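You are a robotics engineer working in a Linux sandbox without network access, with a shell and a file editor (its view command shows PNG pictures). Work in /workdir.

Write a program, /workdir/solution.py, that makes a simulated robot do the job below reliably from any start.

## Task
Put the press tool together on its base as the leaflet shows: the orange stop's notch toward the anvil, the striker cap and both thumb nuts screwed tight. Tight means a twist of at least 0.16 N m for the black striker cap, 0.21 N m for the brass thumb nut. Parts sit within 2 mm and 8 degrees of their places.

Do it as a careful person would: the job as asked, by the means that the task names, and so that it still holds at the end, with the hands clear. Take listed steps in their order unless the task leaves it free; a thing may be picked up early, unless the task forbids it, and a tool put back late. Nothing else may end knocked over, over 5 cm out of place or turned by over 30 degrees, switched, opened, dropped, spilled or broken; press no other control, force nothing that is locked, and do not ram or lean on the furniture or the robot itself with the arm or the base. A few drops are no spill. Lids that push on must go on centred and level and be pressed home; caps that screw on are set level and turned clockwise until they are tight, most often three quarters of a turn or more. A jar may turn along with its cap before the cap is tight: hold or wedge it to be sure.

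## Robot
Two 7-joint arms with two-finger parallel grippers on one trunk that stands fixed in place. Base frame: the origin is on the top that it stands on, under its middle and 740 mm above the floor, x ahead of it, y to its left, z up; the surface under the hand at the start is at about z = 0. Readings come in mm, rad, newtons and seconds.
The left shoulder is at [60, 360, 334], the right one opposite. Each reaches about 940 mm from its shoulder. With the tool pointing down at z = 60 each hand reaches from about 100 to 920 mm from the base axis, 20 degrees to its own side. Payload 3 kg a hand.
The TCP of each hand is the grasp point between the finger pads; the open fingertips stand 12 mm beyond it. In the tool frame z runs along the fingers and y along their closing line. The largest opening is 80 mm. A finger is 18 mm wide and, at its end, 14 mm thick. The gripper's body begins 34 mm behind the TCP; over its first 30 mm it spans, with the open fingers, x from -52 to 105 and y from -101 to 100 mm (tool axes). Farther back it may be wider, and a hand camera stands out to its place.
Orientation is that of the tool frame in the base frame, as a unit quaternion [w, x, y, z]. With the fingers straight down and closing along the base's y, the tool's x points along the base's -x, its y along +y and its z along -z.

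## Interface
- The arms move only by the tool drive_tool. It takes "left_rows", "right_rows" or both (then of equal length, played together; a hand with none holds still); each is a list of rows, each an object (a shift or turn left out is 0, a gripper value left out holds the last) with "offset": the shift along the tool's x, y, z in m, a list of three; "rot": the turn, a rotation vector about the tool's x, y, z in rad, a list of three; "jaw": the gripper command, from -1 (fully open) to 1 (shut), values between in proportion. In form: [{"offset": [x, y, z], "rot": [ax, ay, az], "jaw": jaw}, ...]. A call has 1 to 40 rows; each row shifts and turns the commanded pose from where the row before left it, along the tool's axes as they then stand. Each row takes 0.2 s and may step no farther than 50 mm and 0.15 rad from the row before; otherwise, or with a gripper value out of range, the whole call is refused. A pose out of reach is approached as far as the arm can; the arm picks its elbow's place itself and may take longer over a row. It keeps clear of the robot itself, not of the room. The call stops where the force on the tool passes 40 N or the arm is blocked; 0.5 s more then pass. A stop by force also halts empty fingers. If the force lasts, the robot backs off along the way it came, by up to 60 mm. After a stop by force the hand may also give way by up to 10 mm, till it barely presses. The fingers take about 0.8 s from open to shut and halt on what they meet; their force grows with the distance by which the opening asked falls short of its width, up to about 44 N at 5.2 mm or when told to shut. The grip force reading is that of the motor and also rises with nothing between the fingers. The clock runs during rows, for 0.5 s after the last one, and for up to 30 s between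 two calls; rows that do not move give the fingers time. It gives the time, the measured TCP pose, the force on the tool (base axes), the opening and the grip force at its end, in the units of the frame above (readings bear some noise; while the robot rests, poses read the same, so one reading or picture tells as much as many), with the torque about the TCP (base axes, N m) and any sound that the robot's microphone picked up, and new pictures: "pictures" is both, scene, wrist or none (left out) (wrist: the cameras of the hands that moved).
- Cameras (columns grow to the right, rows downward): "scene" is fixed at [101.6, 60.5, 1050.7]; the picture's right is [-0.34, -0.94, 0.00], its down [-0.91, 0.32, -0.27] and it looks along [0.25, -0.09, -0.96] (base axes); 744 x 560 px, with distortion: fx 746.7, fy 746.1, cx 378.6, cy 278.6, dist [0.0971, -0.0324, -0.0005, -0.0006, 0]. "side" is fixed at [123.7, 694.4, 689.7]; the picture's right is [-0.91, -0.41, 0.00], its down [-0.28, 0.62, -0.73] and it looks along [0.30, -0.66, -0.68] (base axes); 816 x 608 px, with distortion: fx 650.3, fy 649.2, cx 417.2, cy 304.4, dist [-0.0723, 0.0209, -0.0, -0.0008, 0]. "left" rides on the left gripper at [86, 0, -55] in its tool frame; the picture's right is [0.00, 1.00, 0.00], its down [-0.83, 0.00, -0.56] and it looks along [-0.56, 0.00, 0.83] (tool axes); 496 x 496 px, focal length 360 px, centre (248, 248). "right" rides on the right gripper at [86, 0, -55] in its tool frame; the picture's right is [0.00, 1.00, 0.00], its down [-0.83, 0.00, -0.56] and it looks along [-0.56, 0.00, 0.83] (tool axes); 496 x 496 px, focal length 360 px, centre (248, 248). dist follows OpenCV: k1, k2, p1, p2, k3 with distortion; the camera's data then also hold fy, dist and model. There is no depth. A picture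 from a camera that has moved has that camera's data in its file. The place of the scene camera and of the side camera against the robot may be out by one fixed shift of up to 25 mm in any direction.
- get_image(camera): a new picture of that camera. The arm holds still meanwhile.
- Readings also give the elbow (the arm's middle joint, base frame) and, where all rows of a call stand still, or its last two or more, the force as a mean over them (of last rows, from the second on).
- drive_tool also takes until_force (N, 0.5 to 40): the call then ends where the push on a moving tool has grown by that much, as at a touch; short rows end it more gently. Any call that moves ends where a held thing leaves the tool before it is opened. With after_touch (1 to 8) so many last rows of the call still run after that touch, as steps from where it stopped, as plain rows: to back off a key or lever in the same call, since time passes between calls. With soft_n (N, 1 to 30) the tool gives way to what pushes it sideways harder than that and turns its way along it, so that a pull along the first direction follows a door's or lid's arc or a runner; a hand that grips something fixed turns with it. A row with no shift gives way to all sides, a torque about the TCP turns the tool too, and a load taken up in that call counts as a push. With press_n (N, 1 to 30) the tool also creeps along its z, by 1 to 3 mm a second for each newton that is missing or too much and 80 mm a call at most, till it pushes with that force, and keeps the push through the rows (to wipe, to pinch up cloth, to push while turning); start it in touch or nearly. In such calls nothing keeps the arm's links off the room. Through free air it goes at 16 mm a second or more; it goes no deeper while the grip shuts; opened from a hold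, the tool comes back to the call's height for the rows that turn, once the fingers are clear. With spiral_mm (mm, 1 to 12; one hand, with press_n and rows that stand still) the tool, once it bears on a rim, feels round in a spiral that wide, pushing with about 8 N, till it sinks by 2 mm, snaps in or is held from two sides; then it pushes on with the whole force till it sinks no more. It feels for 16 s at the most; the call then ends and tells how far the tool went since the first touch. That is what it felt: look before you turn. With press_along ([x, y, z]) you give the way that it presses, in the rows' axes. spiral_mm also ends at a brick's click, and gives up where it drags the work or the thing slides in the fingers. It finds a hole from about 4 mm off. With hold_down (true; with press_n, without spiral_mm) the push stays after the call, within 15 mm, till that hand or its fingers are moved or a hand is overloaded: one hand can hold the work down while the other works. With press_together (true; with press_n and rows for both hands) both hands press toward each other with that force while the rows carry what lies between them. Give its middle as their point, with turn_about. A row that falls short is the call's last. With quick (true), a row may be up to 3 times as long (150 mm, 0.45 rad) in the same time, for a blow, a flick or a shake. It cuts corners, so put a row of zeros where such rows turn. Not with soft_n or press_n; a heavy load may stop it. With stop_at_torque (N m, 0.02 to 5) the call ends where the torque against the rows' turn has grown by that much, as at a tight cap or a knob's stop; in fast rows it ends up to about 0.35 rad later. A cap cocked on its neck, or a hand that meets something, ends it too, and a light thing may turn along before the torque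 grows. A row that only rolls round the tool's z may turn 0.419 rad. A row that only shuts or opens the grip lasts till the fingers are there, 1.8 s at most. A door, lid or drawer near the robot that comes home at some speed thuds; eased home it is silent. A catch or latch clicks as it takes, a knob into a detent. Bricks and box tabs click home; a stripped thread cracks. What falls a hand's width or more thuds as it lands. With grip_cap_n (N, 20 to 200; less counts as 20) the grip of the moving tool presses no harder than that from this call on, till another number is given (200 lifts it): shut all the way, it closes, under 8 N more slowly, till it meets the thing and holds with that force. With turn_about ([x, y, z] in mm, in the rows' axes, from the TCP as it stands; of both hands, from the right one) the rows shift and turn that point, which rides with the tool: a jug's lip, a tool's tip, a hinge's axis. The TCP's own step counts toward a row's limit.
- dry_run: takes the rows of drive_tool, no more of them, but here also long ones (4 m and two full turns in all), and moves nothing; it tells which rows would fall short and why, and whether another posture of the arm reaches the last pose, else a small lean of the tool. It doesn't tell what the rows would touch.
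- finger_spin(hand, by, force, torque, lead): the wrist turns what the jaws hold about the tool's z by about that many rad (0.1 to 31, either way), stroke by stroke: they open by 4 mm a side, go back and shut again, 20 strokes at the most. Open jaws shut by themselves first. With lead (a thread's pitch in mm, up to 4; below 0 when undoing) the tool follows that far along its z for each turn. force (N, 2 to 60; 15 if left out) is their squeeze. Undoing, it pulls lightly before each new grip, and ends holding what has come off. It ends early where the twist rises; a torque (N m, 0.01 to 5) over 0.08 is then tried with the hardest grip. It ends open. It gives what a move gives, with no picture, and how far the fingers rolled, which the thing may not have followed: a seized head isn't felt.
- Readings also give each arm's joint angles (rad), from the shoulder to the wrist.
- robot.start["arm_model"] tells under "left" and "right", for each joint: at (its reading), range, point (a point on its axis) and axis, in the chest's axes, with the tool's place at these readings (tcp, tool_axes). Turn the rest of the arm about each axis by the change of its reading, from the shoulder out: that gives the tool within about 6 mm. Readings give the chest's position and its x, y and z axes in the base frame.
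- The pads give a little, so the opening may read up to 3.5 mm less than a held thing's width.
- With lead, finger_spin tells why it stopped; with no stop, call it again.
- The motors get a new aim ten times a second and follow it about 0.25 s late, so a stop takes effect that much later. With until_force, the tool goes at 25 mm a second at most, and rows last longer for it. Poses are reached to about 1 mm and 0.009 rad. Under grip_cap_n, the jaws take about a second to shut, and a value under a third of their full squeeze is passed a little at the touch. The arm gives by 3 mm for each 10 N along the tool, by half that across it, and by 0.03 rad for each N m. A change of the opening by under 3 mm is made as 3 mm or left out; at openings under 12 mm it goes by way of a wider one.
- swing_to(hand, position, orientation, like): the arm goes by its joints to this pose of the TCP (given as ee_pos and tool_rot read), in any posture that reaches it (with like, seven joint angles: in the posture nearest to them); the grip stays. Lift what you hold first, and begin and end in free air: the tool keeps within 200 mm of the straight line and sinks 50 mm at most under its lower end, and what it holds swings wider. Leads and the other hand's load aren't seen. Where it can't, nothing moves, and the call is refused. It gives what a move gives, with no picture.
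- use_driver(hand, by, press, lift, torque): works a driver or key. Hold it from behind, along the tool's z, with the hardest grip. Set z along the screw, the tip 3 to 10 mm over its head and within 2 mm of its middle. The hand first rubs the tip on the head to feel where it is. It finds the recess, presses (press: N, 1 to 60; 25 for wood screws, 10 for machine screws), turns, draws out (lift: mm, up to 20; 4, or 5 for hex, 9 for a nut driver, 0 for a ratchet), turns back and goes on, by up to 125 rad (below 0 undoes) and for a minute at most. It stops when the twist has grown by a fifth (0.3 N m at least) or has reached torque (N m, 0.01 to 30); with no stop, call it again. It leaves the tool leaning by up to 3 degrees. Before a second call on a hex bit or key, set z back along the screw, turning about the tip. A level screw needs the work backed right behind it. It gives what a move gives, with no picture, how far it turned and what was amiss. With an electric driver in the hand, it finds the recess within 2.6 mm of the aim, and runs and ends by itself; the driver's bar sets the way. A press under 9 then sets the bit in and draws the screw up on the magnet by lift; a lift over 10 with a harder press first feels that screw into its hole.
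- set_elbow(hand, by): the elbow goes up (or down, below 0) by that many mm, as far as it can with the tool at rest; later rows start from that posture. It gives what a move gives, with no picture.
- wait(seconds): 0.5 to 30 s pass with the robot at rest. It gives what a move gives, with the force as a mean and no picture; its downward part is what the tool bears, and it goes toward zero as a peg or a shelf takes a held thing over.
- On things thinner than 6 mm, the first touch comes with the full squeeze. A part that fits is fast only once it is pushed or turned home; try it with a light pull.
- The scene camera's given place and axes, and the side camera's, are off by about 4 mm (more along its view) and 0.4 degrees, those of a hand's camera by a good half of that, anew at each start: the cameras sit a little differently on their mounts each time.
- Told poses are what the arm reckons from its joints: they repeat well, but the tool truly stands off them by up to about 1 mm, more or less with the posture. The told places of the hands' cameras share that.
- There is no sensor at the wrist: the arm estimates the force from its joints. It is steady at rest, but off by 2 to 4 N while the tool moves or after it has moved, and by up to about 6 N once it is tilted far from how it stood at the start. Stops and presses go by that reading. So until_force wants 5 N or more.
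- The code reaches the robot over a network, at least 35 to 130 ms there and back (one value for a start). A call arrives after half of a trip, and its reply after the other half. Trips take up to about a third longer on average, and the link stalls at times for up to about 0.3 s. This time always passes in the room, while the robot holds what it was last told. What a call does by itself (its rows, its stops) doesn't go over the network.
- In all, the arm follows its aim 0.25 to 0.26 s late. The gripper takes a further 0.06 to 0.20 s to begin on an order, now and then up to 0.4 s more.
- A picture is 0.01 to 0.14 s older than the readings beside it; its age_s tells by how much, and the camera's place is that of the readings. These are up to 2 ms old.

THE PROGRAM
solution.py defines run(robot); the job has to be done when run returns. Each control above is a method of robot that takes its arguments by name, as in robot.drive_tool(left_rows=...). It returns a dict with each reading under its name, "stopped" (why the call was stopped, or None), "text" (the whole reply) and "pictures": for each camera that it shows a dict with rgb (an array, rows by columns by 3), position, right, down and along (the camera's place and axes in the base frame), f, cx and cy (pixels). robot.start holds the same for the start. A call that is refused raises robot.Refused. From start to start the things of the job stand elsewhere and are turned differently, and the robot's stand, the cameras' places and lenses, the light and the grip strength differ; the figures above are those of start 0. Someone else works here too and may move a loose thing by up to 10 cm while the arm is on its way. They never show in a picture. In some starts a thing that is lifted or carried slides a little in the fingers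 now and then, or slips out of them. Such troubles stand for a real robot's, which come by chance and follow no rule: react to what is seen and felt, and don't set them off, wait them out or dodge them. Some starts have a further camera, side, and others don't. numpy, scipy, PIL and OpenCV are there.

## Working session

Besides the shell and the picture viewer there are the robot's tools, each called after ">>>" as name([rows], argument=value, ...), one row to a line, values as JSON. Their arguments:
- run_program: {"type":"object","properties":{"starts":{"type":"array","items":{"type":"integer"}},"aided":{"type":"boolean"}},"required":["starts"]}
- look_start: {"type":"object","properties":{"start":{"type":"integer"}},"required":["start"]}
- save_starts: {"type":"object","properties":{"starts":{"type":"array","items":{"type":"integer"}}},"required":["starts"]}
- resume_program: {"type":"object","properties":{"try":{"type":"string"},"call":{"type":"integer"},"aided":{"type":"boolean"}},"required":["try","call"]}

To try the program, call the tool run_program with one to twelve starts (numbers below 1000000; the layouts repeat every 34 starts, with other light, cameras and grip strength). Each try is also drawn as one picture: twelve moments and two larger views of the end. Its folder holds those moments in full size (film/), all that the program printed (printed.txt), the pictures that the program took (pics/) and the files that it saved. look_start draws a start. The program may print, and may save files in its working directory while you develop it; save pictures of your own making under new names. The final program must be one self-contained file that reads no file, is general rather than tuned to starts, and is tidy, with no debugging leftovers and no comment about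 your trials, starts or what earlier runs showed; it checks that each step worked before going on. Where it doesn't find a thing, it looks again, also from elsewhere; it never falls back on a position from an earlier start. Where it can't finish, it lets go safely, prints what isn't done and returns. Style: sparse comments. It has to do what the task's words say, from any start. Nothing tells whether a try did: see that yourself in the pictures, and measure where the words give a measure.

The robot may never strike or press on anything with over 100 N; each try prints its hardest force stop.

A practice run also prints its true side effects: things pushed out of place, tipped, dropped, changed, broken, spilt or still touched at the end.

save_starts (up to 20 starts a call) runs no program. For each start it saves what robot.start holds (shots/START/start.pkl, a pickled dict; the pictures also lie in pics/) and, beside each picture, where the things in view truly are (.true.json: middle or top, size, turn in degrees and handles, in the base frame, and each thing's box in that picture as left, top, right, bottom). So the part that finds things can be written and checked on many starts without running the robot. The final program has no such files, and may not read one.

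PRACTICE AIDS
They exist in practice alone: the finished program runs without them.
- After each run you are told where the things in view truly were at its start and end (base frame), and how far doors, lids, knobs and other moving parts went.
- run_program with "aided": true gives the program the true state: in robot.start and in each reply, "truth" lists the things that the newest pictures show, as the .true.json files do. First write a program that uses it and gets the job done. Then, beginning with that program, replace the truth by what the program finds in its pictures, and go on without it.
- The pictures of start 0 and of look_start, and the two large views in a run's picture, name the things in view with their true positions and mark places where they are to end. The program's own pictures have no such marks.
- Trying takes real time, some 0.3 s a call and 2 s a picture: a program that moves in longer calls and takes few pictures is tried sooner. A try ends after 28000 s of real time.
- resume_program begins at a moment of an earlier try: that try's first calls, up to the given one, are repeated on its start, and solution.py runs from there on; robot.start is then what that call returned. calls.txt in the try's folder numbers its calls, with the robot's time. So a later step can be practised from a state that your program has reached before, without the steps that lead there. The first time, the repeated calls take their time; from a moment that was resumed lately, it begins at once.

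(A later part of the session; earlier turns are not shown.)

```bash
cd /workdir; cat src/30_picture.py src/40_hand.py src/45_rig.py
```

```text
# ---------------------------------------------------------------- pictures and edge fitting

def sample(image, pixels, outside=0):
    """Image values at pixel positions of any batch shape."""
    flat = pixels.reshape(-1, 2).astype(np.float32)
    count = len(flat)
    flat = np.resize(flat, (count // 1024 + 1, 1024, 2))
    values = cv2.remap(image, flat, None, cv2.INTER_LINEAR, borderValue=(outside,) * 4)
    return values.reshape((-1,) + image.shape[2:])[:count].reshape(pixels.shape[:-1] + image.shape[2:])


def told_place(data):
    return Pose(data["position"], Rotation.from_matrix(np.c_[data["right"], data["down"], data["along"]]).as_matrix())


class Picture:
    """A camera picture with its colours taken relative to the green table top."""

    def __init__(self, data, place, table=None):
        self.place = place
        self.focal, self.centre = data["f"], vec(data["cx"], data["cy"]) - 0.5
        rgb = np.asarray(data["rgb"], np.float32)
        self.size = vec(*rgb.shape[1::-1])
        self.blockers = []
        coarse = np.dstack(np.meshgrid(*[np.arange(1.5, n, 4) for n in self.size]))
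        self.floor = self.onto(coarse, 0.0)
        self.open = self.rays(coarse)[..., 2] < -0.15
        smooth = cv2.GaussianBlur(rgb, (0, 0), 1.0)
        self.table = self.table_colour(smooth, table)
        log = np.log((smooth + 8) / (self.table + 8))
        self.colours = cv2.merge([log[..., 0] - log[..., 1], log[..., 2] - log[..., 1], log[..., 1]])
        r, g, b = cv2.split(cv2.GaussianBlur(rgb, (0, 0), 0.8) / self.table)
        channels = cv2.merge([(r + g + b) / 3, 1.5 * (r - g), 1.5 * (b - g)])
        dx, dy = (cv2.Scharr(channels, -1, *order) / 32 for order in ((1, 0), (0, 1)))
        self.tensor = cv2.merge([(dx * dx).sum(2), (dx * dy).sum(2), (dy * dy).sum(2)])

    def table_colour(self, smooth, known):
        colours = smooth[2::4, 2::4][self.open & (self.floor[..., 0] > -60) & (self.floor[..., 0] < 700)]
        chroma = np.log((colours[:, [0, 2]] + 8) / (colours[:, 1:2] + 8))
        if known is None:
            green = (chroma.mean(1) < -0.08) & (np.abs(chroma[:, 0] - chroma[:, 1]) < 0.25)
        else:
            green = np.linalg.norm(chroma - np.log((known[[0, 2]] + 8) / (known[1] + 8)), axis=1) < 0.06
        green &= colours[:, 1] > 50
        self.sees_table = green.sum() > 300
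        if not self.sees_table:
            return vec(135, 148, 127).astype(np.float32) if known is None else known
        level = np.median(colours[green, 1])
        red, blue = (level + 8) * np.exp(np.median(chroma[green], 0)) - 8
        return vec(red, level, blue).astype(np.float32)

    def project(self, points):
        local = (points - self.place.pos) @ self.place.rot
        depth = local[..., 2:]
        plane = np.where(depth > 0.3 * np.linalg.norm(local, axis=-1, keepdims=True),
                         local[..., :2] / np.maximum(depth, 1e-3), 9.0)
        return plane * self.focal + self.centre

    def rays(self, pixels):
        plane = (np.asarray(pixels, float) - self.centre) / self.focal
        return np.concatenate([plane, np.ones_like(plane[..., :1])], -1) @ self.place.rot.T

    def onto(self, pixels, z):
        """Where the pixels' rays meet a level plane."""
        rays = self.rays(pixels)
        return self.place.pos + rays * (z - self.place.pos[2]) / np.minimum(rays[..., 2:], -1e-3)

    def inside(self, pixels, margin=3):
        return ((pixels > margin) & (pixels < self.size - 1 - margin)).all(-1)

    def without(self, *things):
        """The same picture, leaving out of account whatever these things hide."""
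        view = copy.copy(self)
        for thing in things:
            hidden = thing.hides(self.floor.reshape(-1, 3), self.place.pos).reshape(self.open.shape)
            if hidden.any():
                view.blockers, view.open = view.blockers + [thing], view.open & ~hidden
        return view

    def shows(self, points):
        """Which points lie in the frame and behind nothing."""
        shown = self.inside(self.project(points))
        for thing in self.blockers if shown.any() else ():
            shown &= ~thing.hides(points, self.place.pos)
        return shown

    def mm_per_pixel(self, point):
        return max((point - self.place.pos) @ self.place.rot[:, 2], 1.0) / self.focal

    def edge_strength(self, pixels, normals):
        """Colour change across the given edge normals, less the change along them."""
        xx, xy, yy = np.moveaxis(sample(self.tensor, pixels), -1, 0)
        nx, ny = normals[..., 0], normals[..., 1]
        across = np.maximum(xx * nx * nx + 2 * xy * nx * ny + yy * ny * ny, 0)
        return np.sqrt(across) - np.sqrt(np.maximum(xx + yy - across, 0))

    def edges_of(self, shape, pose):
        """The visible edge points of a shape, their pixels and their normals in the picture."""
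        points, tangents = shape.edges(pose.inverse()(self.place.pos))
        points, tangents = pose(points), tangents @ pose.rot.T
        shown = self.shows(points)
        points, tangents = points[shown], tangents[shown]
        pixels = self.project(points)
        along = unit(self.project(points + 0.1 * tangents) - pixels)
        return points, pixels, np.c_[along[:, 1], -along[:, 0]]

    def find_edges(self, pixels, normals, reach):
        """Offsets in pixels to the nearest strong edges along the normals, and a weight for each."""
        steps = np.arange(-reach, reach + 0.01, 0.5)
        profile = self.edge_strength(pixels[:, None] + steps[:, None] * normals[:, None], normals[:, None])
        left, peak, right = profile[:, :-2], profile[:, 1:-1], profile[:, 2:]
        merit = np.where((peak >= left) & (peak > right), np.sqrt(np.clip(peak, 0, 0.25)), 0)
        merit = merit * np.exp(-0.5 * (steps[1:-1] / (0.6 * reach)) ** 2)
        best = np.arange(len(pixels)), merit.argmax(1)
        left, peak, right = left[best], peak[best], right[best]
        offset = steps[1:-1][best[1]] + 0.25 * (left - right) / np.minimum(left - 2 * peak + right, -1e-6)
        weight = np.clip((peak - 0.008) / 0.03, 0, 1) * (merit[best] > 0)
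        return np.where(weight > 0, offset, 0), weight


def freedoms(shifts=(), turns=()):
    """Directions in which a fit may move a thing, each scaled by how far it is likely to go."""
    return np.array([np.r_[s, 0, 0, 0] for s in shifts] + [np.r_[0, 0, 0, t] for t in turns], float).T


def on_table(shape, spread=20.0):
    return freedoms(spread * np.eye(3)[:2], [] if shape.round else [UP * spread / shape.radius])


class Fit:
    """Moves a shape until its edges lie on edges of the pictures.

    `share` is the part of the visible edge points that found an edge, `count` their number
    and `error` the likely error along each freedom, as a part of its scale.
    """

    def __init__(self, shape, pose, pictures, free, reaches, pivot=None, anchor=None):
        pivot = shape.height / 2 * UP if pivot is None else pivot
        anchor = anchor or pose
        centre = anchor(pivot)
        state = np.linalg.pinv(free) @ np.r_[pose(pivot) - centre, to_rotvec(pose.rot @ anchor.rot.T)]
        for reach in np.repeat(reaches, 2):
            rows, offsets, weights = [], [], []
            for picture in pictures:
                points, pixels, normals = picture.edges_of(shape, pose)
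                offset, weight = picture.find_edges(pixels, normals, reach)
                slope = np.stack([((picture.project(points + 0.1 * e) - pixels) * normals).sum(1) * 10 for e in np.eye(3)], 1)
                rows.append(np.c_[slope, np.cross(points - pose(pivot), slope)] @ free)
                offsets.append(offset)
                weights.append(weight)
            rows, offsets, weights = map(np.concatenate, (rows, offsets, weights))
            step = np.zeros(len(state))
            for scale in reach * vec(0.5, 0.35, 0.25, 0.25):
                trust = weights / (1 + ((offsets - rows @ step) / scale) ** 2) ** 2 / (2 * scale) ** 2
                normal = rows.T @ (rows * trust[:, None]) + np.eye(len(state))
                step = np.linalg.solve(normal, rows.T @ (trust * offsets) - state)
            state += step
            change = free @ state
            rot = from_rotvec(change[3:]) @ anchor.rot
            pose = Pose(centre + change[:3] - rot @ pivot, rot)
        self.pose, self.count = pose, len(offsets)
        self.share = (np.minimum(2 * weights, 1) * (np.abs(offsets - rows @ step) < 1.1)).sum() / max(self.count, 1)
        self.error = np.sqrt(np.diag(np.linalg.inv(normal)))


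def slide(shape, pose, pictures, shifts):
    """The pose after that shift, of those given, which lays the shape's edges best on the pictures' edges."""
    total = -1e-3 * np.linalg.norm(shifts, axis=1)
    for picture in pictures:
        points, _, normals = picture.edges_of(shape, pose)
        every = len(points) // 90 + 1
        points, normals = points[::every], normals[::every]
        strength = picture.edge_strength(picture.project(points + shifts[:, None]), normals)
        total += np.tanh(strength / 0.04).sum(1)
    return pose.moved(shifts[total.argmax()])


def grid(radius, step, axes=np.eye(3)[:2]):
    line = np.arange(-int(radius / step), int(radius / step) + 1) * step
    cells = np.stack(np.meshgrid(*[line] * len(axes)), -1).reshape(-1, len(axes))
    return cells[np.linalg.norm(cells, axis=1) <= radius] @ np.asarray(axes)


# ---------------------------------------------------------------- hands

CAMERA_MOUNT = Pose((86, 0, -55), rot_y(-np.arcsin(0.5623)) @ rot_z(np.pi / 2))
OPEN = 80.0
OPEN_PADS = Shape([], [stroke(*[(x, s * y, z) for x, y, z in line], step=0.7) for s in (1, -1) for line in (
    ((8.7, 43.5, 9.5), (8.7, 49, 9.5)), ((8.7, 49.4, 9), (8.7, 49.5, -3)), ((6, 49.3, -4.8), (-7.5, 49.3, -4.8)),
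    ((-10.15, 49, -4.8), (-10.15, 41, -4.8)), ((-8.7, 40.15, -4), (-8.7, 40.15, 1)))])


def finger_shape(gap):
    return Shape([Solid(half, (outer - inner) / 2, 0, z0, z1, y=s * (gap + inner + outer) / 2) for s in (1, -1)
                  for half, inner, outer, z0, z1 in ((9, 0, 15.5, -5, 12), (10, 9, 22, -14, -4), (10.5, 12, 27, -34, -13))])


class Links:
    """An arm as a chain of balls that hide things in pictures."""

    def __init__(self, balls):
        self.balls = balls

    def hides(self, points, eye):
        centres, length = self.balls[:, :3] - eye, np.linalg.norm(points - eye, axis=1, keepdims=True)
        along = (points - eye) / length @ centres.T
        return ((along > 0) & (along < length) & ((centres ** 2).sum(1) - along ** 2 < self.balls[:, 3] ** 2)).any(1)


class Hand:
    """One arm with its gripper and camera."""

    def __init__(self, rig, name):
        self.rig, self.name = rig, name
        self.arm = Arm(rig.reading["arm_model"][name], rig.reading["chest position"])
        self.aim = self.pose
        self.mount, self.mount_share = CAMERA_MOUNT, 0.5
        self.table = None
        self.load = None

    def read(self, key):
        return np.array(self.rig.reading[f"{self.name}_{key}"], float)

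    @property
    def pose(self):
        return Pose(self.read("ee_pos"), Rotation.from_quat(np.roll(self.read("tool_rot"), -1)).as_matrix())

    @property
    def q(self):
        return self.read("joint angles") * self.arm.signs

    @property
    def gap(self):
        return float(self.read("finger_gap"))

    def holds(self, width):
        return abs(self.gap + 1.5 - width) < 4.5 and self.read("grip_force") > 5

    def balls(self):
        return hand_balls(self.gap, self.load)

    def rows(self, start, poses, step):
        rows = []
        for goal in poses:
            length, angle = start.apart(goal)
            count = int(max(length / step, angle / 0.13)) + 1
            for i in range(count):
                a, b = start.toward(goal, i / count), start.toward(goal, (i + 1) / count)
                change = a.inverse() @ b
                rows.append({"offset": (change.pos / 1000).tolist(), "rot": to_rotvec(change.rot).tolist()})
            start = goal
        return rows

    def drive(self, rows, goal=None, **options):
        """Plays rows; returns why they stopped early, or None."""
        for first in range(0, len(rows), 40):
            stopped = self.rig.call("drive_tool", **{f"{self.name}_rows": rows[first:first + 40]}, **options)
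            if stopped:
                break
        if not stopped and goal and np.any(np.greater(goal.apart(self.pose), (7, 0.08))):
            stopped = "fell short"
        self.aim = self.pose if stopped or goal is None else goal
        return stopped

    def move(self, *poses, step=30.0, gap=None, **options):
        """Goes through poses on straight lines."""
        rows = self.rows(self.aim, poses, step)
        if gap is not None:
            rows[0]["jaw"] = 1 - gap / 40
        return self.drive(rows, poses[-1], **options)

    def must_move(self, *poses, **options):
        stopped = self.move(*poses, **options)
        if stopped:
            raise Trouble(f"the {self.name} hand did not get through: {stopped}")

    def shift(self, by, **options):
        return self.move(self.aim.moved(by), **options)

    def turn(self, angle, feed, **options):
        """Turns the tool clockwise about the plumb line through its TCP while lowering it."""
        down = -self.aim.rot[2]
        axis, most = (UP, 0.41) if down[2] > 0.998 else (down, 0.14)
        count = int(abs(angle) / most) + 1
        rows = [{"rot": (axis * angle / count).tolist(), "offset": (down * feed / count / 1000).tolist()}] * count
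        return self.drive(rows, Pose(self.aim.pos - feed * UP, self.aim.rot @ from_rotvec(axis * angle)), **options)

    def turn_back(self, pose):
        if self.turn(-to_rotvec(pose.rot @ self.aim.rot.T)[2], (self.aim.pos - pose.pos)[2]):
            raise Trouble(f"the {self.name} hand could not turn back")

    def settle(self, pose, point=(0, 0, 0)):
        """Corrects the aim until a point of the tool stands where the pose puts it."""
        for tolerance in (0.5, 0.7):
            now = self.pose
            miss, turn = pose(point) - now(point), to_rotvec(pose.rot @ now.rot.T)
            if np.linalg.norm(miss * (1, 1, 0.5)) < tolerance and np.linalg.norm(turn) < 0.012:
                break
            rot = from_rotvec(0.8 * turn) @ self.aim.rot
            self.must_move(Pose(self.aim(point) + 0.7 * miss - rot @ point, rot))

    def set_jaws(self, gap):
        self.drive([{"jaw": 1 - min(gap, OPEN) / 40}], self.aim)

    def swing(self, q):
        pose = self.arm.tool(q)
        stopped = self.rig.call("swing_to", hand=self.name, position=pose.pos.tolist(), like=(q * self.arm.signs).tolist(),
                                orientation=np.roll(Rotation.from_matrix(pose.rot).as_quat(), 1).tolist())
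        self.aim = self.pose if stopped else pose
        return stopped

    def calibrate(self, data):
        """Finds where the camera sits from the dark outlines of the open pads."""
        grey = np.mean(data["rgb"], axis=2)
        around = np.concatenate([(8.7, y, 2) + grid(9, 1.0, np.eye(3)[1:]) for y in (45, -45)])
        levels = sample(cv2.blur(grey, (3, 3)), Picture(data, CAMERA_MOUNT).project(around))
        for dark in np.maximum(np.percentile(levels, (25, 40)), 5):
            outlines = Picture(dict(data, rgb=np.dstack([50 * np.clip(grey / dark, 1.2, 2.2)] * 3)), CAMERA_MOUNT)
            guess = slide(OPEN_PADS, Pose(), [outlines], grid(9.5, 0.7, np.eye(3)))
            fit = Fit(OPEN_PADS, guess, [outlines], freedoms(5 * np.eye(3)), (4, 3, 2.5))
            if fit.share > self.mount_share:
                self.mount, self.mount_share = CAMERA_MOUNT.moved(-fit.pose.pos), fit.share

    def picture(self, data=None):
        """A picture whose camera place follows from the tool's; `tool` holds the tool's pose."""
        data = data or self.rig.robot.get_image(camera=self.name)["pictures"][self.name]
        if self.gap > OPEN - 0.4 and self.mount_share < 0.93:
            self.calibrate(data)
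        tool = Pose(self.read("ee_pos"), told_place(data).rot @ CAMERA_MOUNT.rot.T)
        picture = Picture(data, tool @ self.mount, self.table)
        if picture.sees_table:
            self.table = picture.table
        picture.tool = tool
        robot = [Thing("fingers", tool, shape=finger_shape(self.gap))] + MAST
        for hand in self.rig.hands:
            links = body_balls(hand.arm, hand.q)
            robot += [Links(links[:FIRST_WRIST] if hand is self else links), arm_mount(hand.arm.shoulder, 0)]
        return picture.without(*robot)


class Leg:
    """Poses that a hand runs through with a given opening, and the pose of the part at the last of them.

    Once it is planned, `hand` is the hand and `q` its posture at the first pose.
    """

    def __init__(self, cost, poses, gap, part=None):
        self.cost, self.poses, self.gap, self.part = cost, poses, gap, part
        self.hand = self.q = None


def best_leg(planner, hand, options, limit=np.inf):
    """The cheapest of the legs that the arm can run, or None."""
    best = None
    least = {end: planner.least_cost(end, hand.q) for end in {option.poses[-1] for option in options}}
    for option in sorted(options, key=lambda leg: leg.cost + least[leg.poses[-1]]):
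        if option.cost + least[option.poses[-1]] + 0.2 >= limit:
            break
        found = planner.reach(option.poses, hand_balls(option.gap), hand.q, limit - option.cost)
        if found:
            best = copy.copy(option)
            best.cost, best.hand, best.q = found[0] + option.cost, hand, found[1]
            limit = best.cost
    return best


class Rig:
    """The robot, its latest readings and what it knows of the room."""

    def __init__(self, robot):
        self.robot, self.reading = robot, dict(robot.start)
        self.hands = [Hand(self, name) for name in ("left", "right")]
        self.room = Room()
        self.rng = np.random.default_rng(0)

    def call(self, control, **arguments):
        """Runs a control; returns why it was stopped or refused, or None."""
        try:
            reply = getattr(self.robot, control)(**arguments)
        except self.robot.Refused as refusal:
            return f"refused: {refusal}"
        self.reading.update(reply)
        return reply["stopped"]

    def other(self, hand):
        return self.hands[hand is self.hands[0]]

    def planner(self, hand, skip=(), as_it_stands=False):
        other = self.other(hand)
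        return Planner(hand.arm, self.room, other.arm, other.q if as_it_stands else None, skip)

    def make_way(self, hand, postures):
        """Parks the other arm, if need be, clear of the postures that this one is to take."""
        other = self.other(hand)
        wanted = np.concatenate([body_balls(hand.arm, q) for q in [hand.q] + list(postures)])

        def room_left(q):
            balls = body_balls(other.arm, q)[FIRST_UPPER + 3:]
            apart = np.linalg.norm(balls[:, None, :3] - wanted[:, :3], axis=-1) - balls[:, 3:] - wanted[:, 3]
            return min(apart.min(), 130)

        best = room_left(other.q) + 30
        if best < 130 or other.pose.pos[2] < 300:
            clear = self.planner(other).gap(np.array(PARKED), other.balls()) > 20
            for q in sorted(itertools.compress(PARKED, clear), key=lambda q: -room_left(q)):
                if (room_left(q) > best or other.pose.pos[2] < 300) and self.swing(other, q):
                    break

    def hop(self, hand, goal, halvings=3):
        """Swings straight to a posture, by halves where the robot refuses the whole; False if it doesn't get there."""
        half = (hand.q + goal) / 2
        stopped = hand.swing(goal)
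        if stopped and not stopped.startswith("refused"):
            raise Trouble(f"the {hand.name} arm was stopped on its way: {stopped}")
        return not stopped or halvings > 0 and all(self.hop(hand, q, halvings - 1) for q in (half, goal))

    def swing(self, hand, goal):
        """Takes an arm to a posture by a clear way; False if there is none."""
        for _ in range(4):
            if np.abs(hand.q - goal).max() < 0.03:
                return True
            route = self.planner(hand, as_it_stands=True).route(hand.q, goal, hand.balls(), self.rng)
            if route is None:
                break
            if hand.load:
                route = [q for a, b in zip([hand.q] + route, route) for q in hand.arm.hops(a, b)]
            for q in route:
                if not self.hop(hand, q) or q is not route[-1] and np.abs(hand.arm.balls(hand.q) - hand.arm.balls(q)).max() > 40:
                    break
            else:
                return True
        return False

    def go(self, hand, goal, later=()):
        self.make_way(hand, [goal, *later])
        if not self.swing(hand, goal):
            hand.arm.shunned = np.r_[hand.arm.shunned, [goal]]
            raise Trouble(f"the {hand.name} arm finds no clear way")

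    def look_at(self, target, distance, bearing=None, hands=None):
        """A list with a picture of a spot, looking along the bearing if an arm can; empty if no arm gets there."""
        options = []
        for lean, yaw in itertools.product((-0.3, 0.0), np.arange(12) * np.pi / 6):
            rot = rot_z(yaw) @ TOOL_DOWN @ rot_y(lean)
            tool = Pose(target - rot @ CAMERA_MOUNT(distance * UP), rot)
            options.append(Leg(0 if bearing is None else 1.5 * abs(wrap(yaw - bearing)), [tool], OPEN))
        legs = [best_leg(self.planner(hand), hand, options) for hand in hands or self.hands if not hand.load]
        for leg in sorted(filter(None, legs), key=lambda leg: leg.cost):
            self.make_way(leg.hand, [leg.q])
            if self.swing(leg.hand, leg.q):
                return [leg.hand.picture()]
        return []
```

```bash
cd /workdir; cat src/20_arm.py src/25_plan.py; cat dev/log.py dev/farm.py dev/rep.py dev/m.py
```

```text
# ---------------------------------------------------------------- arm kinematics

UPPER_ARM = vec(82.5, 0, 316)
FOREARM = vec(-82.5, 0, 384)
WRIST_TO_TCP = vec(-88, 0, 207)

# Balls round the links: the joint whose frame carries each, its centre there and its radius.
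SHOULDER_BALLS = [(0, 0, y, 0, 58) for y in (-72, -25, 25, 72)] + [(0, 0, -45, -75, 55), (1, 0, 45, 75, 55)]
UPPER_BALLS = ([(2, 0, 0, z, 57) for z in (120, 165, 210)] + [(2, 40, 35, 265, 55)]
               + [(3, 0, y, 0, 56) for y in (-55, 0, 55)] + [(3, -45, -30, 50, 55)])
FORE_BALLS = ([(3, -82.5, 0, z, 57) for z in (110, 160)] + [(4, 0, -35, -175, 52)]
              + [(4, 0, -80, z, 36) for z in (-140, -100, -60)])
WRIST_BALLS = ([(4, 0, y, 0, 50) for y in (-80, -40, 5)] + [(5, -45, 0, 0, 48)]
               + [(5, -88, 0, z, 47) for z in (-35, 5, 45, 75)])
LINK_BALLS = np.array(SHOULDER_BALLS + UPPER_BALLS + FORE_BALLS + WRIST_BALLS, float)
FIRST_UPPER = len(SHOULDER_BALLS)
FIRST_FORE = FIRST_UPPER + len(UPPER_BALLS)
FIRST_WRIST = FIRST_FORE + len(FORE_BALLS)


class Arm:
    """Kinematics of one arm. Postures use the right arm's signs and may come in batches."""

    def __init__(self, model, chest):
        self.shoulder = np.add(chest, model["point"][0])
        side = np.sign(model["axis"][0][2])
        self.signs = vec(side, 1, side, 1, side, 1, side)
        self.low, self.high = np.sort(np.array(model["range"]) * self.signs[:, None], axis=1).T
        self.shunned = np.zeros((0, 7))

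    def frames(self, q):
        """Places and turns of the seven joints; the last is the tool's."""
        rots = [rot_z(q[..., 0])]
        for i in range(1, 7):
            rots.append(rots[-1] @ (rot_y if i % 2 else rot_z)(q[..., i]))
        elbow = self.shoulder + rots[2] @ UPPER_ARM
        wrist = elbow + rots[3] @ FOREARM
        shoulder = np.broadcast_to(self.shoulder, elbow.shape)
        places = [shoulder, shoulder, shoulder, elbow, wrist, wrist, wrist + rots[5] @ WRIST_TO_TCP]
        return np.stack(places, -2), np.stack(rots, -3)

    def tool(self, q):
        places, rots = self.frames(q)
        return Pose(places[6], rots[6])

    def balls(self, q):
        places, rots = self.frames(q)
        joint = LINK_BALLS[:, 0].astype(int)
        return places[..., joint, :] + apply(rots[..., joint, :, :], LINK_BALLS[:, 1:4])

    def slack(self, q):
        return np.minimum(q - self.low, self.high - q).min(-1)

    def postures(self, pose, step=0.05):
        """All postures that reach a pose, sampled along the last joint."""
        q7 = np.tile(np.arange(self.low[6], self.high[6], step), 2)
        branch = np.repeat([1, -1], len(q7) // 2)
        rot6 = pose.rot @ rot_z(-q7)
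        span = apply(rot6.transpose(0, 2, 1), pose.pos - self.shoulder) - WRIST_TO_TCP
        upper, fore = np.linalg.norm(UPPER_ARM), np.linalg.norm(FOREARM)
        straight = np.arctan2(UPPER_ARM[0], UPPER_ARM[2]) - np.arctan2(FOREARM[0], FOREARM[2])
        with np.errstate(invalid="ignore"):
            q4 = straight + np.arccos(((span ** 2).sum(1) - upper ** 2 - fore ** 2) / (2 * upper * fore))
            span4 = rot_y(-q4) @ UPPER_ARM + FOREARM
            q6 = branch * np.arccos(span4[:, 2] / np.hypot(span[:, 0], span[:, 2]))
        q6 = wrap(q6 - np.arctan2(span[:, 0], span[:, 2]))
        span5 = apply(rot_y(q6), span)
        q5 = wrap(np.arctan2(span4[:, 1], span4[:, 0]) - np.arctan2(span5[:, 1], span5[:, 0]))
        rot3 = rot6 @ rot_y(-q6) @ rot_z(-q5) @ rot_y(-q4)
        found = []
        for s in (1, -1):
            q1 = np.arctan2(s * rot3[:, 1, 2], s * rot3[:, 0, 2])
            q2 = s * np.arccos(np.clip(rot3[:, 2, 2], -1, 1))
            q3 = np.arctan2(s * rot3[:, 2, 1], -s * rot3[:, 2, 0])
            found.append(np.stack([q1, q2, q3, q4, q5, q6, q7], 1))
        found = np.concatenate(found)
        found = found[np.isfinite(found).all(1)]
        return found[self.slack(found) > 0]

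    def follow(self, q, pose):
        """The postures nearest to q that reach a nearby pose, and which of them do."""
        for _ in range(5):
            places, rots = self.frames(q)
            miss = np.c_[(pose.pos - places[:, 6]) / 300, to_rotvec(pose.rot @ rots[:, 6].transpose(0, 2, 1))]
            if np.abs(miss).max() < 2e-3:
                break
            axes = np.stack([rots[:, i, :, 1 if i % 2 else 2] for i in range(7)], 1)
            slopes = np.concatenate([np.cross(axes, places[:, 6:] - places) / 300, axes], -1)
            gram = slopes.transpose(0, 2, 1) @ slopes + 1e-4 * np.eye(6)
            q = q + np.clip((slopes @ np.linalg.solve(gram, miss[..., None]))[..., 0], -0.3, 0.3)
        return q, np.abs(miss).max(1) < 2e-3

    def hops(self, a, b):
        """Cuts the straight way between two postures into parts on which the tool moves and tilts evenly."""
        share = np.linspace(0, 1, 9)[:, None]
        places, rots = (values[:, 6] for values in self.frames(a + share * (b - a)))
        bulge, sway = (np.linalg.norm(v - v[0] - share * (v[-1] - v[0]), axis=1).max() for v in (places, rots[:, 2]))
        if bulge < 30 and sway < 0.14:
            return [b]
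        return self.hops(a, (a + b) / 2) + self.hops((a + b) / 2, b)


# ---------------------------------------------------------------- clearance and planning

def box_balls(x, y, z, radius, spacing):
    """Balls that line the faces of a box given by its three spans."""
    axes = [np.linspace(lo + radius, hi - radius, max(int(np.ceil((hi - lo - 2 * radius) / spacing)), 1) + 1)
            for lo, hi in map(sorted, (x, y, z))]
    grid = np.stack(np.meshgrid(*axes), -1).reshape(-1, 3)
    grid = grid[((grid == grid.min(0)) | (grid == grid.max(0))).any(1)]
    return np.c_[grid, np.full(len(grid), radius)]


HAND_BODY = np.concatenate([
    box_balls((-21, 21), (-103, 103), (-52, -34), 7, 9),
    box_balls((-22, 22), (-103, 103), (-118, -44), 21, 14),
    box_balls((-32, 32), (-45, 45), (-125, -70), 24, 16),
    box_balls((-52, -28), (-16, 16), (-83, -44), 2, 8),
    box_balls((75, 111), (-16, 16), (-86, -49), 4, 8),
    [(x, 0, -95 + (x - 28) * 0.39, 8) for x in range(28, 85, 6)]])
HAND_CORE = np.array([(0, y, z, 24) for y in (-80, -40, 0, 40, 80) for z in (-55, -92)]
                     + [(93, 0, -67, 22), (55, 0, -84, 10), (-40, 0, -62, 22), (0, 0, -10, 24)], float)
HAND_MIDDLE, HAND_RADIUS = vec(0, 0, -50), 135.0
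FAR = 40.0


@functools.lru_cache(maxsize=64)
def finger_balls(gap):
    return np.concatenate([box_balls((-half, half), (s * (gap / 2 + inner), s * (gap / 2 + outer)), z, 2, 6) for s in (1, -1)
                           for half, inner, outer, z in ((9, 0, 15, (-5, 12)), (10, 6, 21, (-14, -4)), (10.5, 10, 27, (-34, -13)))])


def hand_balls(gap, load=None):
    """The hand in the tool's frame, with a held thing whose pose is given in that frame."""
    balls = [HAND_BODY, finger_balls(gap)]
    for solid in load.shape.solids if load else ():
        ring = solid.outline(8.0)[0]
        balls += [np.c_[load.pose(ring + z * UP), np.zeros(len(ring))] for z in (solid.z0, solid.z1)]
    return np.concatenate(balls)


def fixture(solids, pose, doubt):
    return Thing("fixture", pose, doubt, Shape(solids))


def arm_mount(shoulder, doubt):
    return fixture([drum(74, 0, 135), drum(62, 0, 270), Solid(75, 92, 25, 0, 15, x=-78), Solid(70, 70, 25, 0, 95, x=-75)],
                   flat_pose(*shoulder[:2]), doubt)


MAST = [fixture([drum(50, 0, 80), Solid(82, 27, 4, 96, 118, x=-8)], Pose(), 10.0),
        fixture([Solid(17, 17, 3, 0, 720)], Pose((0, 0, 116), rot_y(-0.2)), 14.0),
        fixture([Solid(60, 110, 10, 810, 920, x=-130)], Pose(), 14.0)]


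class Room:
    """What is known of the table: its bounds and the things on it."""

    def __init__(self):
        self.right_wall, self.back_wall = -490.0, 690.0
        self.things = []

    def of(self, kind):
        return [t for t in self.things if t.kind == kind]

    def wall_gap(self, points):
        return np.minimum(points[..., 1] - self.right_wall, self.back_wall - points[..., 0])


def body_balls(arm, q):
    return np.r_[np.c_[arm.balls(q), LINK_BALLS[:, 4]], np.c_[arm.tool(q)(HAND_CORE[:, :3]), HAND_CORE[:, 3]]]


PARKED = [vec(turn, back, 0, bend, 0, wrist, 0) for back, bend, wrist in ((-0.35, 1.75, 1.5), (-0.45, 1.0, 1.9))
          for turn in (0, -0.7, 0.7, -1.4, 1.4)]


class Obstacles:
    """The solids of some things, each with an upright box round it for a quick first test."""

    def __init__(self, things):
        pairs = [(thing, solid) for thing in things for solid in thing.shape.solids]
        self.solids = [(thing.pose.inverse(), solid, thing.doubt) for thing, solid in pairs]
        self.centres = np.array([thing.pose(solid.centre) for thing, solid in pairs])
        self.halves = np.array([np.abs(thing.pose.rot) @ solid.half + thing.doubt + FAR for thing, solid in pairs])

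    def gap(self, points, radii):
        """The least distance of each batch of balls, or FAR."""
        flat, sizes = points.reshape(-1, 3), np.tile(radii, len(points))
        low, high = (np.ascontiguousarray(flat.T) + s * sizes for s in (-1, 1))
        first, last, gaps = self.centres - self.halves, self.centres + self.halves, np.full(len(flat), FAR)
        for k in np.flatnonzero(((first < high.max(1)) & (last > low.min(1))).all(1)):
            near = np.flatnonzero(((first[k, :, None] < high) & (last[k, :, None] > low)).all(0))
            if len(near):
                inverse, solid, doubt = self.solids[k]
                gaps[near] = np.minimum(gaps[near], solid.distance(inverse(flat[near])) - doubt - sizes[near])
        return gaps.reshape(len(points), -1).min(1)


class Planner:
    """Finds postures and ways for one arm. With no posture given, the other arm is taken to make way."""

    def __init__(self, arm, room, other_arm, other_q=None, skip=()):
        self.arm, self.room = arm, room
        self.mount = Obstacles([arm_mount(arm.shoulder, 25.0)])
        self.obstacles = Obstacles(MAST + [arm_mount(other_arm.shoulder, 29.0)] + [t for t in room.things if t not in skip])
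        self.other = body_balls(other_arm, PARKED[0])[:FIRST_UPPER + 3] if other_q is None else body_balls(other_arm, other_q)
        self.other[:FIRST_UPPER, 3] += 17

    def other_gap(self, points):
        squares = (points ** 2).sum(-1)[..., None] - 2 * points @ self.other[:, :3].T + (self.other[:, :3] ** 2).sum(1)
        return (np.sqrt(np.maximum(squares, 0)) - self.other[:, 3]).min(-1) - 24

    def hand_gap(self, places, rots, balls):
        """Clearance of the hand at a batch of tool poses; the table counts only when it is touched."""
        points, radii = places[:, None] + balls[:, :3] @ rots.transpose(0, 2, 1), balls[:, 3]
        over_table = (points[..., 2] - radii).min(1)
        gap = np.minimum(self.obstacles.gap(points, radii), self.mount.gap(points, radii))
        gap = np.minimum(gap, (self.room.wall_gap(points) - radii).min(1))
        near = self.other_gap(places + rots @ HAND_MIDDLE) < HAND_RADIUS + gap
        gap[near] = np.minimum(gap[near], (self.other_gap(points[near]) - radii).min(1))
        return np.where(over_table < -0.01, over_table, gap)

    def arm_gap(self, q):
        """Clearance of the links at a batch of postures, from the room and from the robot."""
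        centres, radii = self.arm.balls(q), LINK_BALLS[:, 4]
        moving, sizes = centres[:, FIRST_UPPER:], radii[FIRST_UPPER:]
        gap = (np.min([self.room.wall_gap(moving), moving[..., 2] - 30, self.other_gap(moving)], axis=0) - sizes).min(1)
        gap = np.min([gap, self.obstacles.gap(moving, sizes), self.mount.gap(centres[:, FIRST_FORE:], radii[FIRST_FORE:])], axis=0)
        places, rots = self.arm.frames(q)
        ends = np.concatenate([centres[:, FIRST_WRIST:], places[:, 6:] + HAND_CORE[:, :3] @ rots[:, 6].transpose(0, 2, 1)], 1)
        near = slice(0, FIRST_UPPER + 3)
        apart = np.linalg.norm(ends[:, :, None] - centres[:, None, near], axis=-1)
        own = apart - np.r_[radii[FIRST_WRIST:], HAND_CORE[:, 3]][:, None] - radii[near]
        return np.minimum(gap, (own - np.where(np.arange(near.stop) < FIRST_UPPER, 27, 10)).min((1, 2)))

    def gap(self, q, balls):
        places, rots = self.arm.frames(q)
        return np.minimum(self.arm_gap(q), self.hand_gap(places[:, 6], rots[:, 6], balls))

    def strain(self, q, gap=FAR):
        """How awkward postures are."""
        twisted = 0.35 * np.abs(q[:, 2]) + 0.45 * np.abs(q[:, 4]) + 0.15 * np.abs(q[:, 0])
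        stretched = 2 * np.maximum(1.0 - q[:, 3], 0)
        cramped = 8 * np.maximum(0.25 - self.arm.slack(q), 0) + 3 * np.maximum(-0.6 - q[:, 1], 0) + 0.04 * (FAR - gap)
        return twisted + stretched + cramped + 4 * (np.abs(q[:, None] - self.arm.shunned).max(-1) < 0.5).sum(1)

    def fit_postures(self, pose):
        q = self.arm.postures(pose, 0.03)
        return q[(self.arm.slack(q) > 0.05) & (q[:, 3] > 0.62)]

    def least_cost(self, pose, now):
        """About the least that it can cost to reach a pose."""
        q = self.fit_postures(pose)
        return (self.strain(q) + 0.08 * np.abs(q - now).sum(1)).min(initial=np.inf)

    def reach(self, poses, balls, now, limit):
        """The cost and the first posture of the best way to run through poses, or None if it is over the limit."""
        steps = [poses[0]]
        for a, b in zip(poses, poses[1:]):
            length, angle = a.apart(b)
            count = int(max(length / 35, angle / 0.3)) + 1
            steps += [a.toward(b, (i + 1) / count) for i in range(count)]
        hand = self.hand_gap(np.array([p.pos for p in steps]), np.array([p.rot for p in steps]), balls).min()
        if hand < 0:
            return None
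        tightness = 3 / (1.5 + hand)
        q = self.fit_postures(steps[-1])
        q = q[self.strain(q) + tightness < limit]
        cost = np.zeros(len(q))
        for pose in steps[::-1]:
            if not len(q):
                return None
            q, good = self.arm.follow(q, pose)
            gap = self.arm_gap(q)
            cost = np.maximum(cost, self.strain(q, gap))
            order = np.argsort(cost)
            order = order[(good & (gap > 0) & (self.arm.slack(q) > 0.05) & (cost + tightness < limit))[order]]
            keep = np.r_[order[:6], order[6::max(len(order) // 14, 1)]]
            q, cost = q[keep], cost[keep]
        cost = cost + 0.08 * np.abs(q - now).sum(1) + tightness
        return (cost.min(), q[cost.argmin()]) if (cost < limit).any() else None

    def swing_is_clear(self, a, b, balls, margins):
        """Whether the straight way between two postures is clear and keeps the tool near its chord."""
        share = np.linspace(0, 1, int(np.abs(b - a).max() / 0.05) + 3)
        q = a + share[:, None] * (b - a)
        places = self.arm.frames(q)[0][:, 6]
        chord = places[0] + share[:, None] * (places[-1] - places[0])
        if np.linalg.norm(places - chord, axis=1).max() > 170 or places[:, 2].min() < places[[0, -1], 2].min() - 35:
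            return False
        travel = np.abs(b - a).max() * share
        wanted = np.minimum(np.minimum(margins[0] - 2 + 12 * travel, margins[1] - 2 + 12 * travel[::-1]), 14)
        return all((self.gap(q[k::3], balls) > wanted[k::3]).all() for k in (1, 2, 0))

    def waypoints(self, start, goal, spread, rng):
        """Postures over both ends and strewn about the way between them, half of them tilted like the ends."""
        share = np.r_[0, 1, np.clip(rng.uniform(-0.1, 1.1, 60), 0, 1)][:, None]
        q = start + share * (goal - start)
        q[2:] += rng.normal(0, spread, (60, 7)) * (0.7, 0.5, 0.7, 0.5, 1.0, 0.6, 0.7)
        places, rots = (values[:, 6] for values in self.arm.frames(q))
        up = apply(rots, unit(rots[0, 2] + share * (rots[1, 2] - rots[0, 2])))
        places[2:, 2] = np.maximum(places[:2, 2].min(), 110) + spread * 200 * rng.random(60)
        places[:2, 2] += spread * 130
        tidy = self.arm.follow(q, Pose(places, from_rotvec(np.cross(up, UP)) @ rots))[0]
        q = np.r_[tidy[:2], rng.permutation(np.r_[tidy[2:32], q[32:]])]
        q = np.clip(q, self.arm.low + 0.07, self.arm.high - 0.07)
        return q[self.arm.frames(q)[0][:, 6, 2] > 70]

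    def route(self, start, goal, balls, rng):
        """Postures to swing through from start to goal, or None."""
        nodes, blocked = np.array([start, goal]), set()
        for spread in (0, 0.4, 0.25, 0.9, 1.6):
            if spread:
                extra = self.waypoints(start, goal, spread, rng)
                nodes = np.r_[nodes, extra[self.gap(extra, balls) > 10][:26]]
            margins = self.gap(nodes, balls)
            places, rots = (values[:, 6] for values in self.arm.frames(nodes))
            toll = 0.4 + np.maximum(places[:, 2] - max(places[:2, 2].max(), 150), 0) / 200
            toll += 2 * np.linalg.norm(rots[:, None, 2] - rots[:2, 2], axis=-1).min(1)
            length = np.linalg.norm(nodes[:, None] - nodes, axis=-1)
            queue, done, budget = [(length[0, 1], 0.0, (0,))], set(), len(blocked) + 200
            while queue and len(blocked) < budget:
                _, spent, path = heapq.heappop(queue)
                last, hop = path[-1], list(path[-2:])
                if last in done or path[-2:] in blocked:
                    continue
                if last and not self.swing_is_clear(*nodes[hop], balls, margins[hop]):
                    blocked.add(path[-2:])
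                    continue
                if last == 1:
                    return list(nodes[list(path[1:])])
                done.add(last)
                for n in set(range(len(nodes))) - done:
                    cost = spent + length[last, n] + toll[n] * (n != 1)
                    heapq.heappush(queue, (cost + 1.5 * length[n, 1], cost, path + (n,)))
        return None


# ---- development logging
import pickle as _pk, time as _tm, os as _os, sys as _sys, traceback as _tb
_LOG = open('log.txt', 'w', buffering=1)
np.set_printoptions(precision=1, suppress=True, linewidth=200)
def log(*a): print(*a, file=_LOG)
_KIND={'press tool base':'base','brass anvil':'anvil','steel dowel':'dowel','orange back stop':'stop','black stop collar':'collar','blue die spring':'spring','silver stripper plate':'stripper','red top plate':'plate','steel punch':'punch','black striker cap':'cap','brass thumb nut':'nut','wooden pin block':'block','wooden plate rest':'rack','press tool leaflet':'leaflet'}
class Spy:
    truth = None
    def __init__(s, robot):
        s._r = robot; s.start = robot.start; s.Refused = robot.Refused; s.n = 0; s.last = robot.start; s.job = None
        _os.makedirs('rec', exist_ok=True)
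    def __getattr__(s, name):
        f = getattr(s._r, name)
        def g(**kw):
            s.n += 1
            try: r = f(**kw)
            except s.Refused as e:
                log(f'  #{s.n} REFUSED', name, e, np.array(kw.get('position', 0)), np.round(kw.get('like', 0), 2).tolist()); raise
            if name == 'get_image':
                Spy.truth = r.get('truth')
                c = kw['camera']
                p = dict(r['pictures'][c]); p['rgb'] = cv2.imencode('.png', p['rgb'])[1]
                state = s.job and {'things': [(t.kind, t.pose.pos, t.pose.rot) for t in s.job.room.things], 'loads': {h.name: (h.load.kind, h.load.pose.pos, h.load.pose.rot) for h in s.job.rig.hands if h.load}}
                _pk.dump((c, p, dict({k: v for k, v in s.last.items() if k not in ('pictures', 'text', 'truth', 'arm_model')}, state=state), r.get('truth')), open(f'rec/{s.n:04d}_{c}.pkl', 'wb'))
                log(f'  #{s.n} pic {c}')
            else:
                s.last = r
                h = kw.get('hand') or ('left' if 'left_rows' in kw else 'right')
                o = {k: (round(v, 2) if isinstance(v, float) else v) for k, v in kw.items() if k not in ('hand', 'left_rows', 'right_rows', 'position', 'orientation', 'like', 'press_along')}
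                extra = (r['stopped'] or '').split('): ')[-1][:60]
                heard = [l for l in r.get('text', '').split('\n') if 'sound' in l or 'micro' in l or 'hear' in l]
                log(f"  #{s.n} t{r['time']} {name[:5]} {h[0]}", np.array(r[h + '_ee_pos']), 'F', np.array(r[h + '_ft_force']), 'Tz', r[h + '_torque'][2], 'gap', r[h + '_finger_gap'], r[h + '_grip_force'], o or '', extra or '', heard or '')
            return r
        return g
def _vs_truth(kind, middle):
    T = [t for t in Spy.truth or [] if _KIND.get(t['name']) == kind]
    if not T: return ''
    t = min(T, key=lambda t: np.linalg.norm(middle - t['centre']))
    return f"err {middle - t['centre']} true tilt {t.get('tilt')}"
def _show(x):
    if isinstance(x, Sighting): return f'<{x.kind} {x.middle} tilt {np.degrees(x.pose.tilt):.0f} s{x.score:.2f} sh{x.fit.share:.2f} n{x.fit.count} t{x.tinted:.2f} c{x.crowded:.2f} {_vs_truth(x.kind, x.middle)}>'
    if isinstance(x, Thing): return f'<{x.kind} {x.pose.pos}>'
    if isinstance(x, Seat): return f'seat:{x.kind}'
    if isinstance(x, Hand): return x.name
    if isinstance(x, Leg): return f'leg({x.hand.name} {x.cost:.1f} gap {x.gap})'
    if isinstance(x, Grip): return f'grip({x.width} {x.cost:.1f} askew {x.askew})'
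    if isinstance(x, (list, tuple)): return '[' + ' '.join(filter(None, map(_show, x))) + ']'
    if isinstance(x, (Picture, Pose)): return ''
    return f'{x:.2f}' if isinstance(x, float) else str(x)
_DEPTH = [0]
_SEEN = []
def _wrap(cls, name, before=True, seen=False):
    f = getattr(cls, name)
    def g(self, *a, **k):
        if before: log('>', name, *map(_show, a))
        t = _tm.process_time(); del _SEEN[:]
        r = f(self, *a, **k)
        if not before: log('<', name, '->', _show(r), *(map(_show, sorted(_SEEN, key=lambda s: -s.score)[:2]) if seen else ()), '%.1fs' % (_tm.process_time() - t))
        return r
    setattr(cls, name, g)
for _n in ('recover', 'pick', 'put_down', 'set_aside', 'deliver', 'tighten', 'find_near', 'find_lost', 'relocate_base', 'finish'): _wrap(Job, _n)
for _n in ('find_base', 'find_part', 'find_load', 'height_over_seat', 'inspect'): _wrap(Job, _n, False, True)
_hs = held_sighting
def held_sighting(load, picture):
    r = _hs(load, picture); T = [t for t in Spy.truth or [] if _KIND.get(t['name']) == load.kind]
    if T:
        t = min(T, key=lambda t: np.linalg.norm(picture.tool.pos - t['centre'])); c = picture.tool.inverse()(t['centre'])
        log('< HELD', load.kind, 'true-grasp', c - load.grip.tool.inverse()(load.shape.height / 2 * UP), 'tilt', t.get('tilt'), 'seen-true', picture.tool.inverse()(r.middle) - c, 'tilt %.0f sh %.2f' % (np.degrees(r.pose.tilt), r.fit.share))
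    del _SEEN[:]
    return r
for _n in ('direct_pick', 'insert', 'bears'): _wrap(Job, _n, False)
_si = Sighting.__init__
def _si2(self, *a, **k): _si(self, *a, **k); _SEEN.append(self)
Sighting.__init__ = _si2
_inv = inventory
def inventory(room, pictures, wanted):
    old = list(room.things); w = dict(wanted); t = _tm.process_time(); _inv(room, pictures, wanted); del _SEEN[:]
    log('< inventory', w if len(w) < 8 else '', 'missing', dict(+wanted), room.right_wall, room.back_wall, '%.1fs' % (_tm.process_time() - t))
    for t in room.things:
        if t not in old: log('    ', _show(t))
_clutter = clutter
def clutter(room, pictures):
    r = _clutter(room, pictures); log('< clutter', [(t.pose.pos[:2].round().tolist(), t.shape.solids[0].half[:2].round().tolist()) for t in r]); return r
_gone = Job.gone
def _gone2(self, pictures):
    r = _gone(self, pictures)
    if r: log('< GONE', _show(r))
    return r
Job.gone = _gone2
_ji = Job.__init__
def _ji2(self, rig): _ji(self, rig); rig.robot.job = self
Job.__init__ = _ji2
_print = print
def print(*a, **k):
    if not k: _print('!!', *a, file=_LOG)
    if k or 'trying' not in str(a[0]): _print(*a, **k)
_run = run
def run(robot):
    try: _run(Spy(robot))
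    except Exception:
        log('!! CRASH', _tb.format_exc()); raise
    log('cpu', _tm.process_time())
_route = Planner.route
def _route2(self, start, goal, balls, rng):
    t = _tm.process_time(); r = _route(self, start, goal, balls, rng)
    if r is None:
        q = np.array([start, goal]); pl, ro = self.arm.frames(q)
        log('< NO ROUTE', start.round(2).tolist(), goal.round(2).tolist(), pl[:, 6].round().tolist(), 'arm', self.arm_gap(q), 'hand', self.hand_gap(pl[:, 6], ro[:, 6], balls), '%.1fs' % (_tm.process_time() - t))
    return r
Planner.route = _route2

def _truth_of(kind, near):
    T=[t for t in Spy.truth or [] if _KIND.get(t['name'])==kind]
    return min(T,key=lambda t:np.linalg.norm(np.subtract(t['centre'],near)[:2]),default=None)
def _run(robot):
    job=Job(Rig(robot)); rig=job.rig; job.take_stock(); rng=np.random.default_rng(int(abs(rig.hands[0].pose.pos[0])*10))
    for rnd in range(3):
        for part in [t for t in job.loose(*GRIPS) if t.pose.tilt<.3 and not getattr(t,'bad',0)]:
            try:
                plan=job.best_pick(part,GRIPS[part.kind][:12],lambda hand,load:next(filter(None,(plan_rest(rig,hand,load,s,[part]) for s in itertools.islice(free_spots(job.room,load.shape.radius+15,vec(380,0,0),[part]),3))),None),first=True)
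                if not plan: continue
                job.pick(part,*plan); hand=job.holder()
                if not hand: continue
                leg=plan[2]; rig.go(hand,leg.q); kind=part.kind
                h=rng.uniform(10,90); tilt=rng.choice([0,0,.5,.8])*(rnd>0); hand.move(Pose(hand.aim.pos+h*UP,hand.aim.rot@rot_y(tilt)))
                d=unit(np.r_[rng.normal(size=2),0])*25; hand.shift(-d*2)
                rows=hand.rows(hand.aim,[hand.aim.moved(d*3)],26); rows[0]['jaw']=-1; hand.drive(rows); hand.load=None; hand.set_jaws(OPEN); rig.call('wait',seconds=2)
                at=leg.part.pos; rig.look_at(at,420); t=_truth_of(kind,at)
                if t is None: log('DROP',kind,'lost'); continue
                c=np.array(t['centre']); new=Thing(kind,flat_pose(*c[:2],0,np.radians(t['yaw'])),12. if t.get('tilt',0)>10 else 2.); new.bad=t.get('tilt',0)>10; job.room.things.append(new); n0=robot.n; b=rng.uniform(0,6.3)
                for k in range(3): rig.look_at(c,290,b+2.1*k)
                log('DROP',kind,'foot %.0f'%(60+h),'tilt',tilt,'->',_truth_of(kind,c),'moved %.0f'%np.linalg.norm((c-at)[:2]),'calls',n0,robot.n)
            except Trouble as e:
                log('!!',e); job.rig.call('wait',seconds=1.)
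                for h in rig.hands:
                    if h.load: h.load=None; h.set_jaws(OPEN)
import sys,glob,re
for d in sorted(glob.glob(f'/workdir/runs/{sys.argv[1]}*'),key=lambda d:int(d.split('start')[1])):
    L=open(d+'/log.txt').read().split('\n'); n=int(d.split('start')[1]); last=''; ev=[]
    for l in L:
        m=re.match(r'  #(\d+) t([\d.]+)',l)
        if m: last=m[1]; t=m[2]
        if 'left the tool' in l: ev.append(f'#{last} SLIP')
        elif l.startswith('!!'): ev.append(f'#{last} '+l[3:].replace('; trying again','')[:int(sys.argv[2]) if len(sys.argv)>2 else 80])
        elif l.startswith(('> put_down','> find_near','> find_lost','> relocate','< NO ROUTE','> reseat')): ev.append(l[2:11])
        elif 'REFUSED' in l: ev.append('refused')
    out=[]
    for e in ev:
        k=re.sub(r'#\d+ ','',e)
        if out and out[-1][0]==k: out[-1][2]+=1
        else: out.append([k,e,1])
    print(f'== {n} (L{n%34}) t={t} calls={last}:',' | '.join(e+(f' x{c}' if c>1 else '') for _,e,c in out)[:1100])
import sys; sys.path.insert(0,'/workdir/dev')
import pickle,cv2,numpy as np,glob
run,cols,scale=sys.argv[1],int(sys.argv[2]),float(sys.argv[3]); ims=[]
for n in sys.argv[4:]:
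    f=glob.glob(f'/workdir/runs/{run}/rec/{int(n):04d}_*')[0]
    im=cv2.imdecode(pickle.load(open(f,'rb'))[1]['rgb'],1)[:,:,::-1].copy()
    im=cv2.resize(im,None,fx=scale*496/im.shape[1],fy=scale*496/im.shape[0],interpolation=cv2.INTER_CUBIC if scale>1 else cv2.INTER_AREA); cv2.putText(im,n,(5,16),0,.5,(0,0,255),1); ims.append(im)
while len(ims)%cols: ims.append(ims[0]*0)
cv2.imwrite('/workdir/view/a.png',np.vstack([np.hstack(ims[i:i+cols]) for i in range(0,len(ims),cols)]))
```

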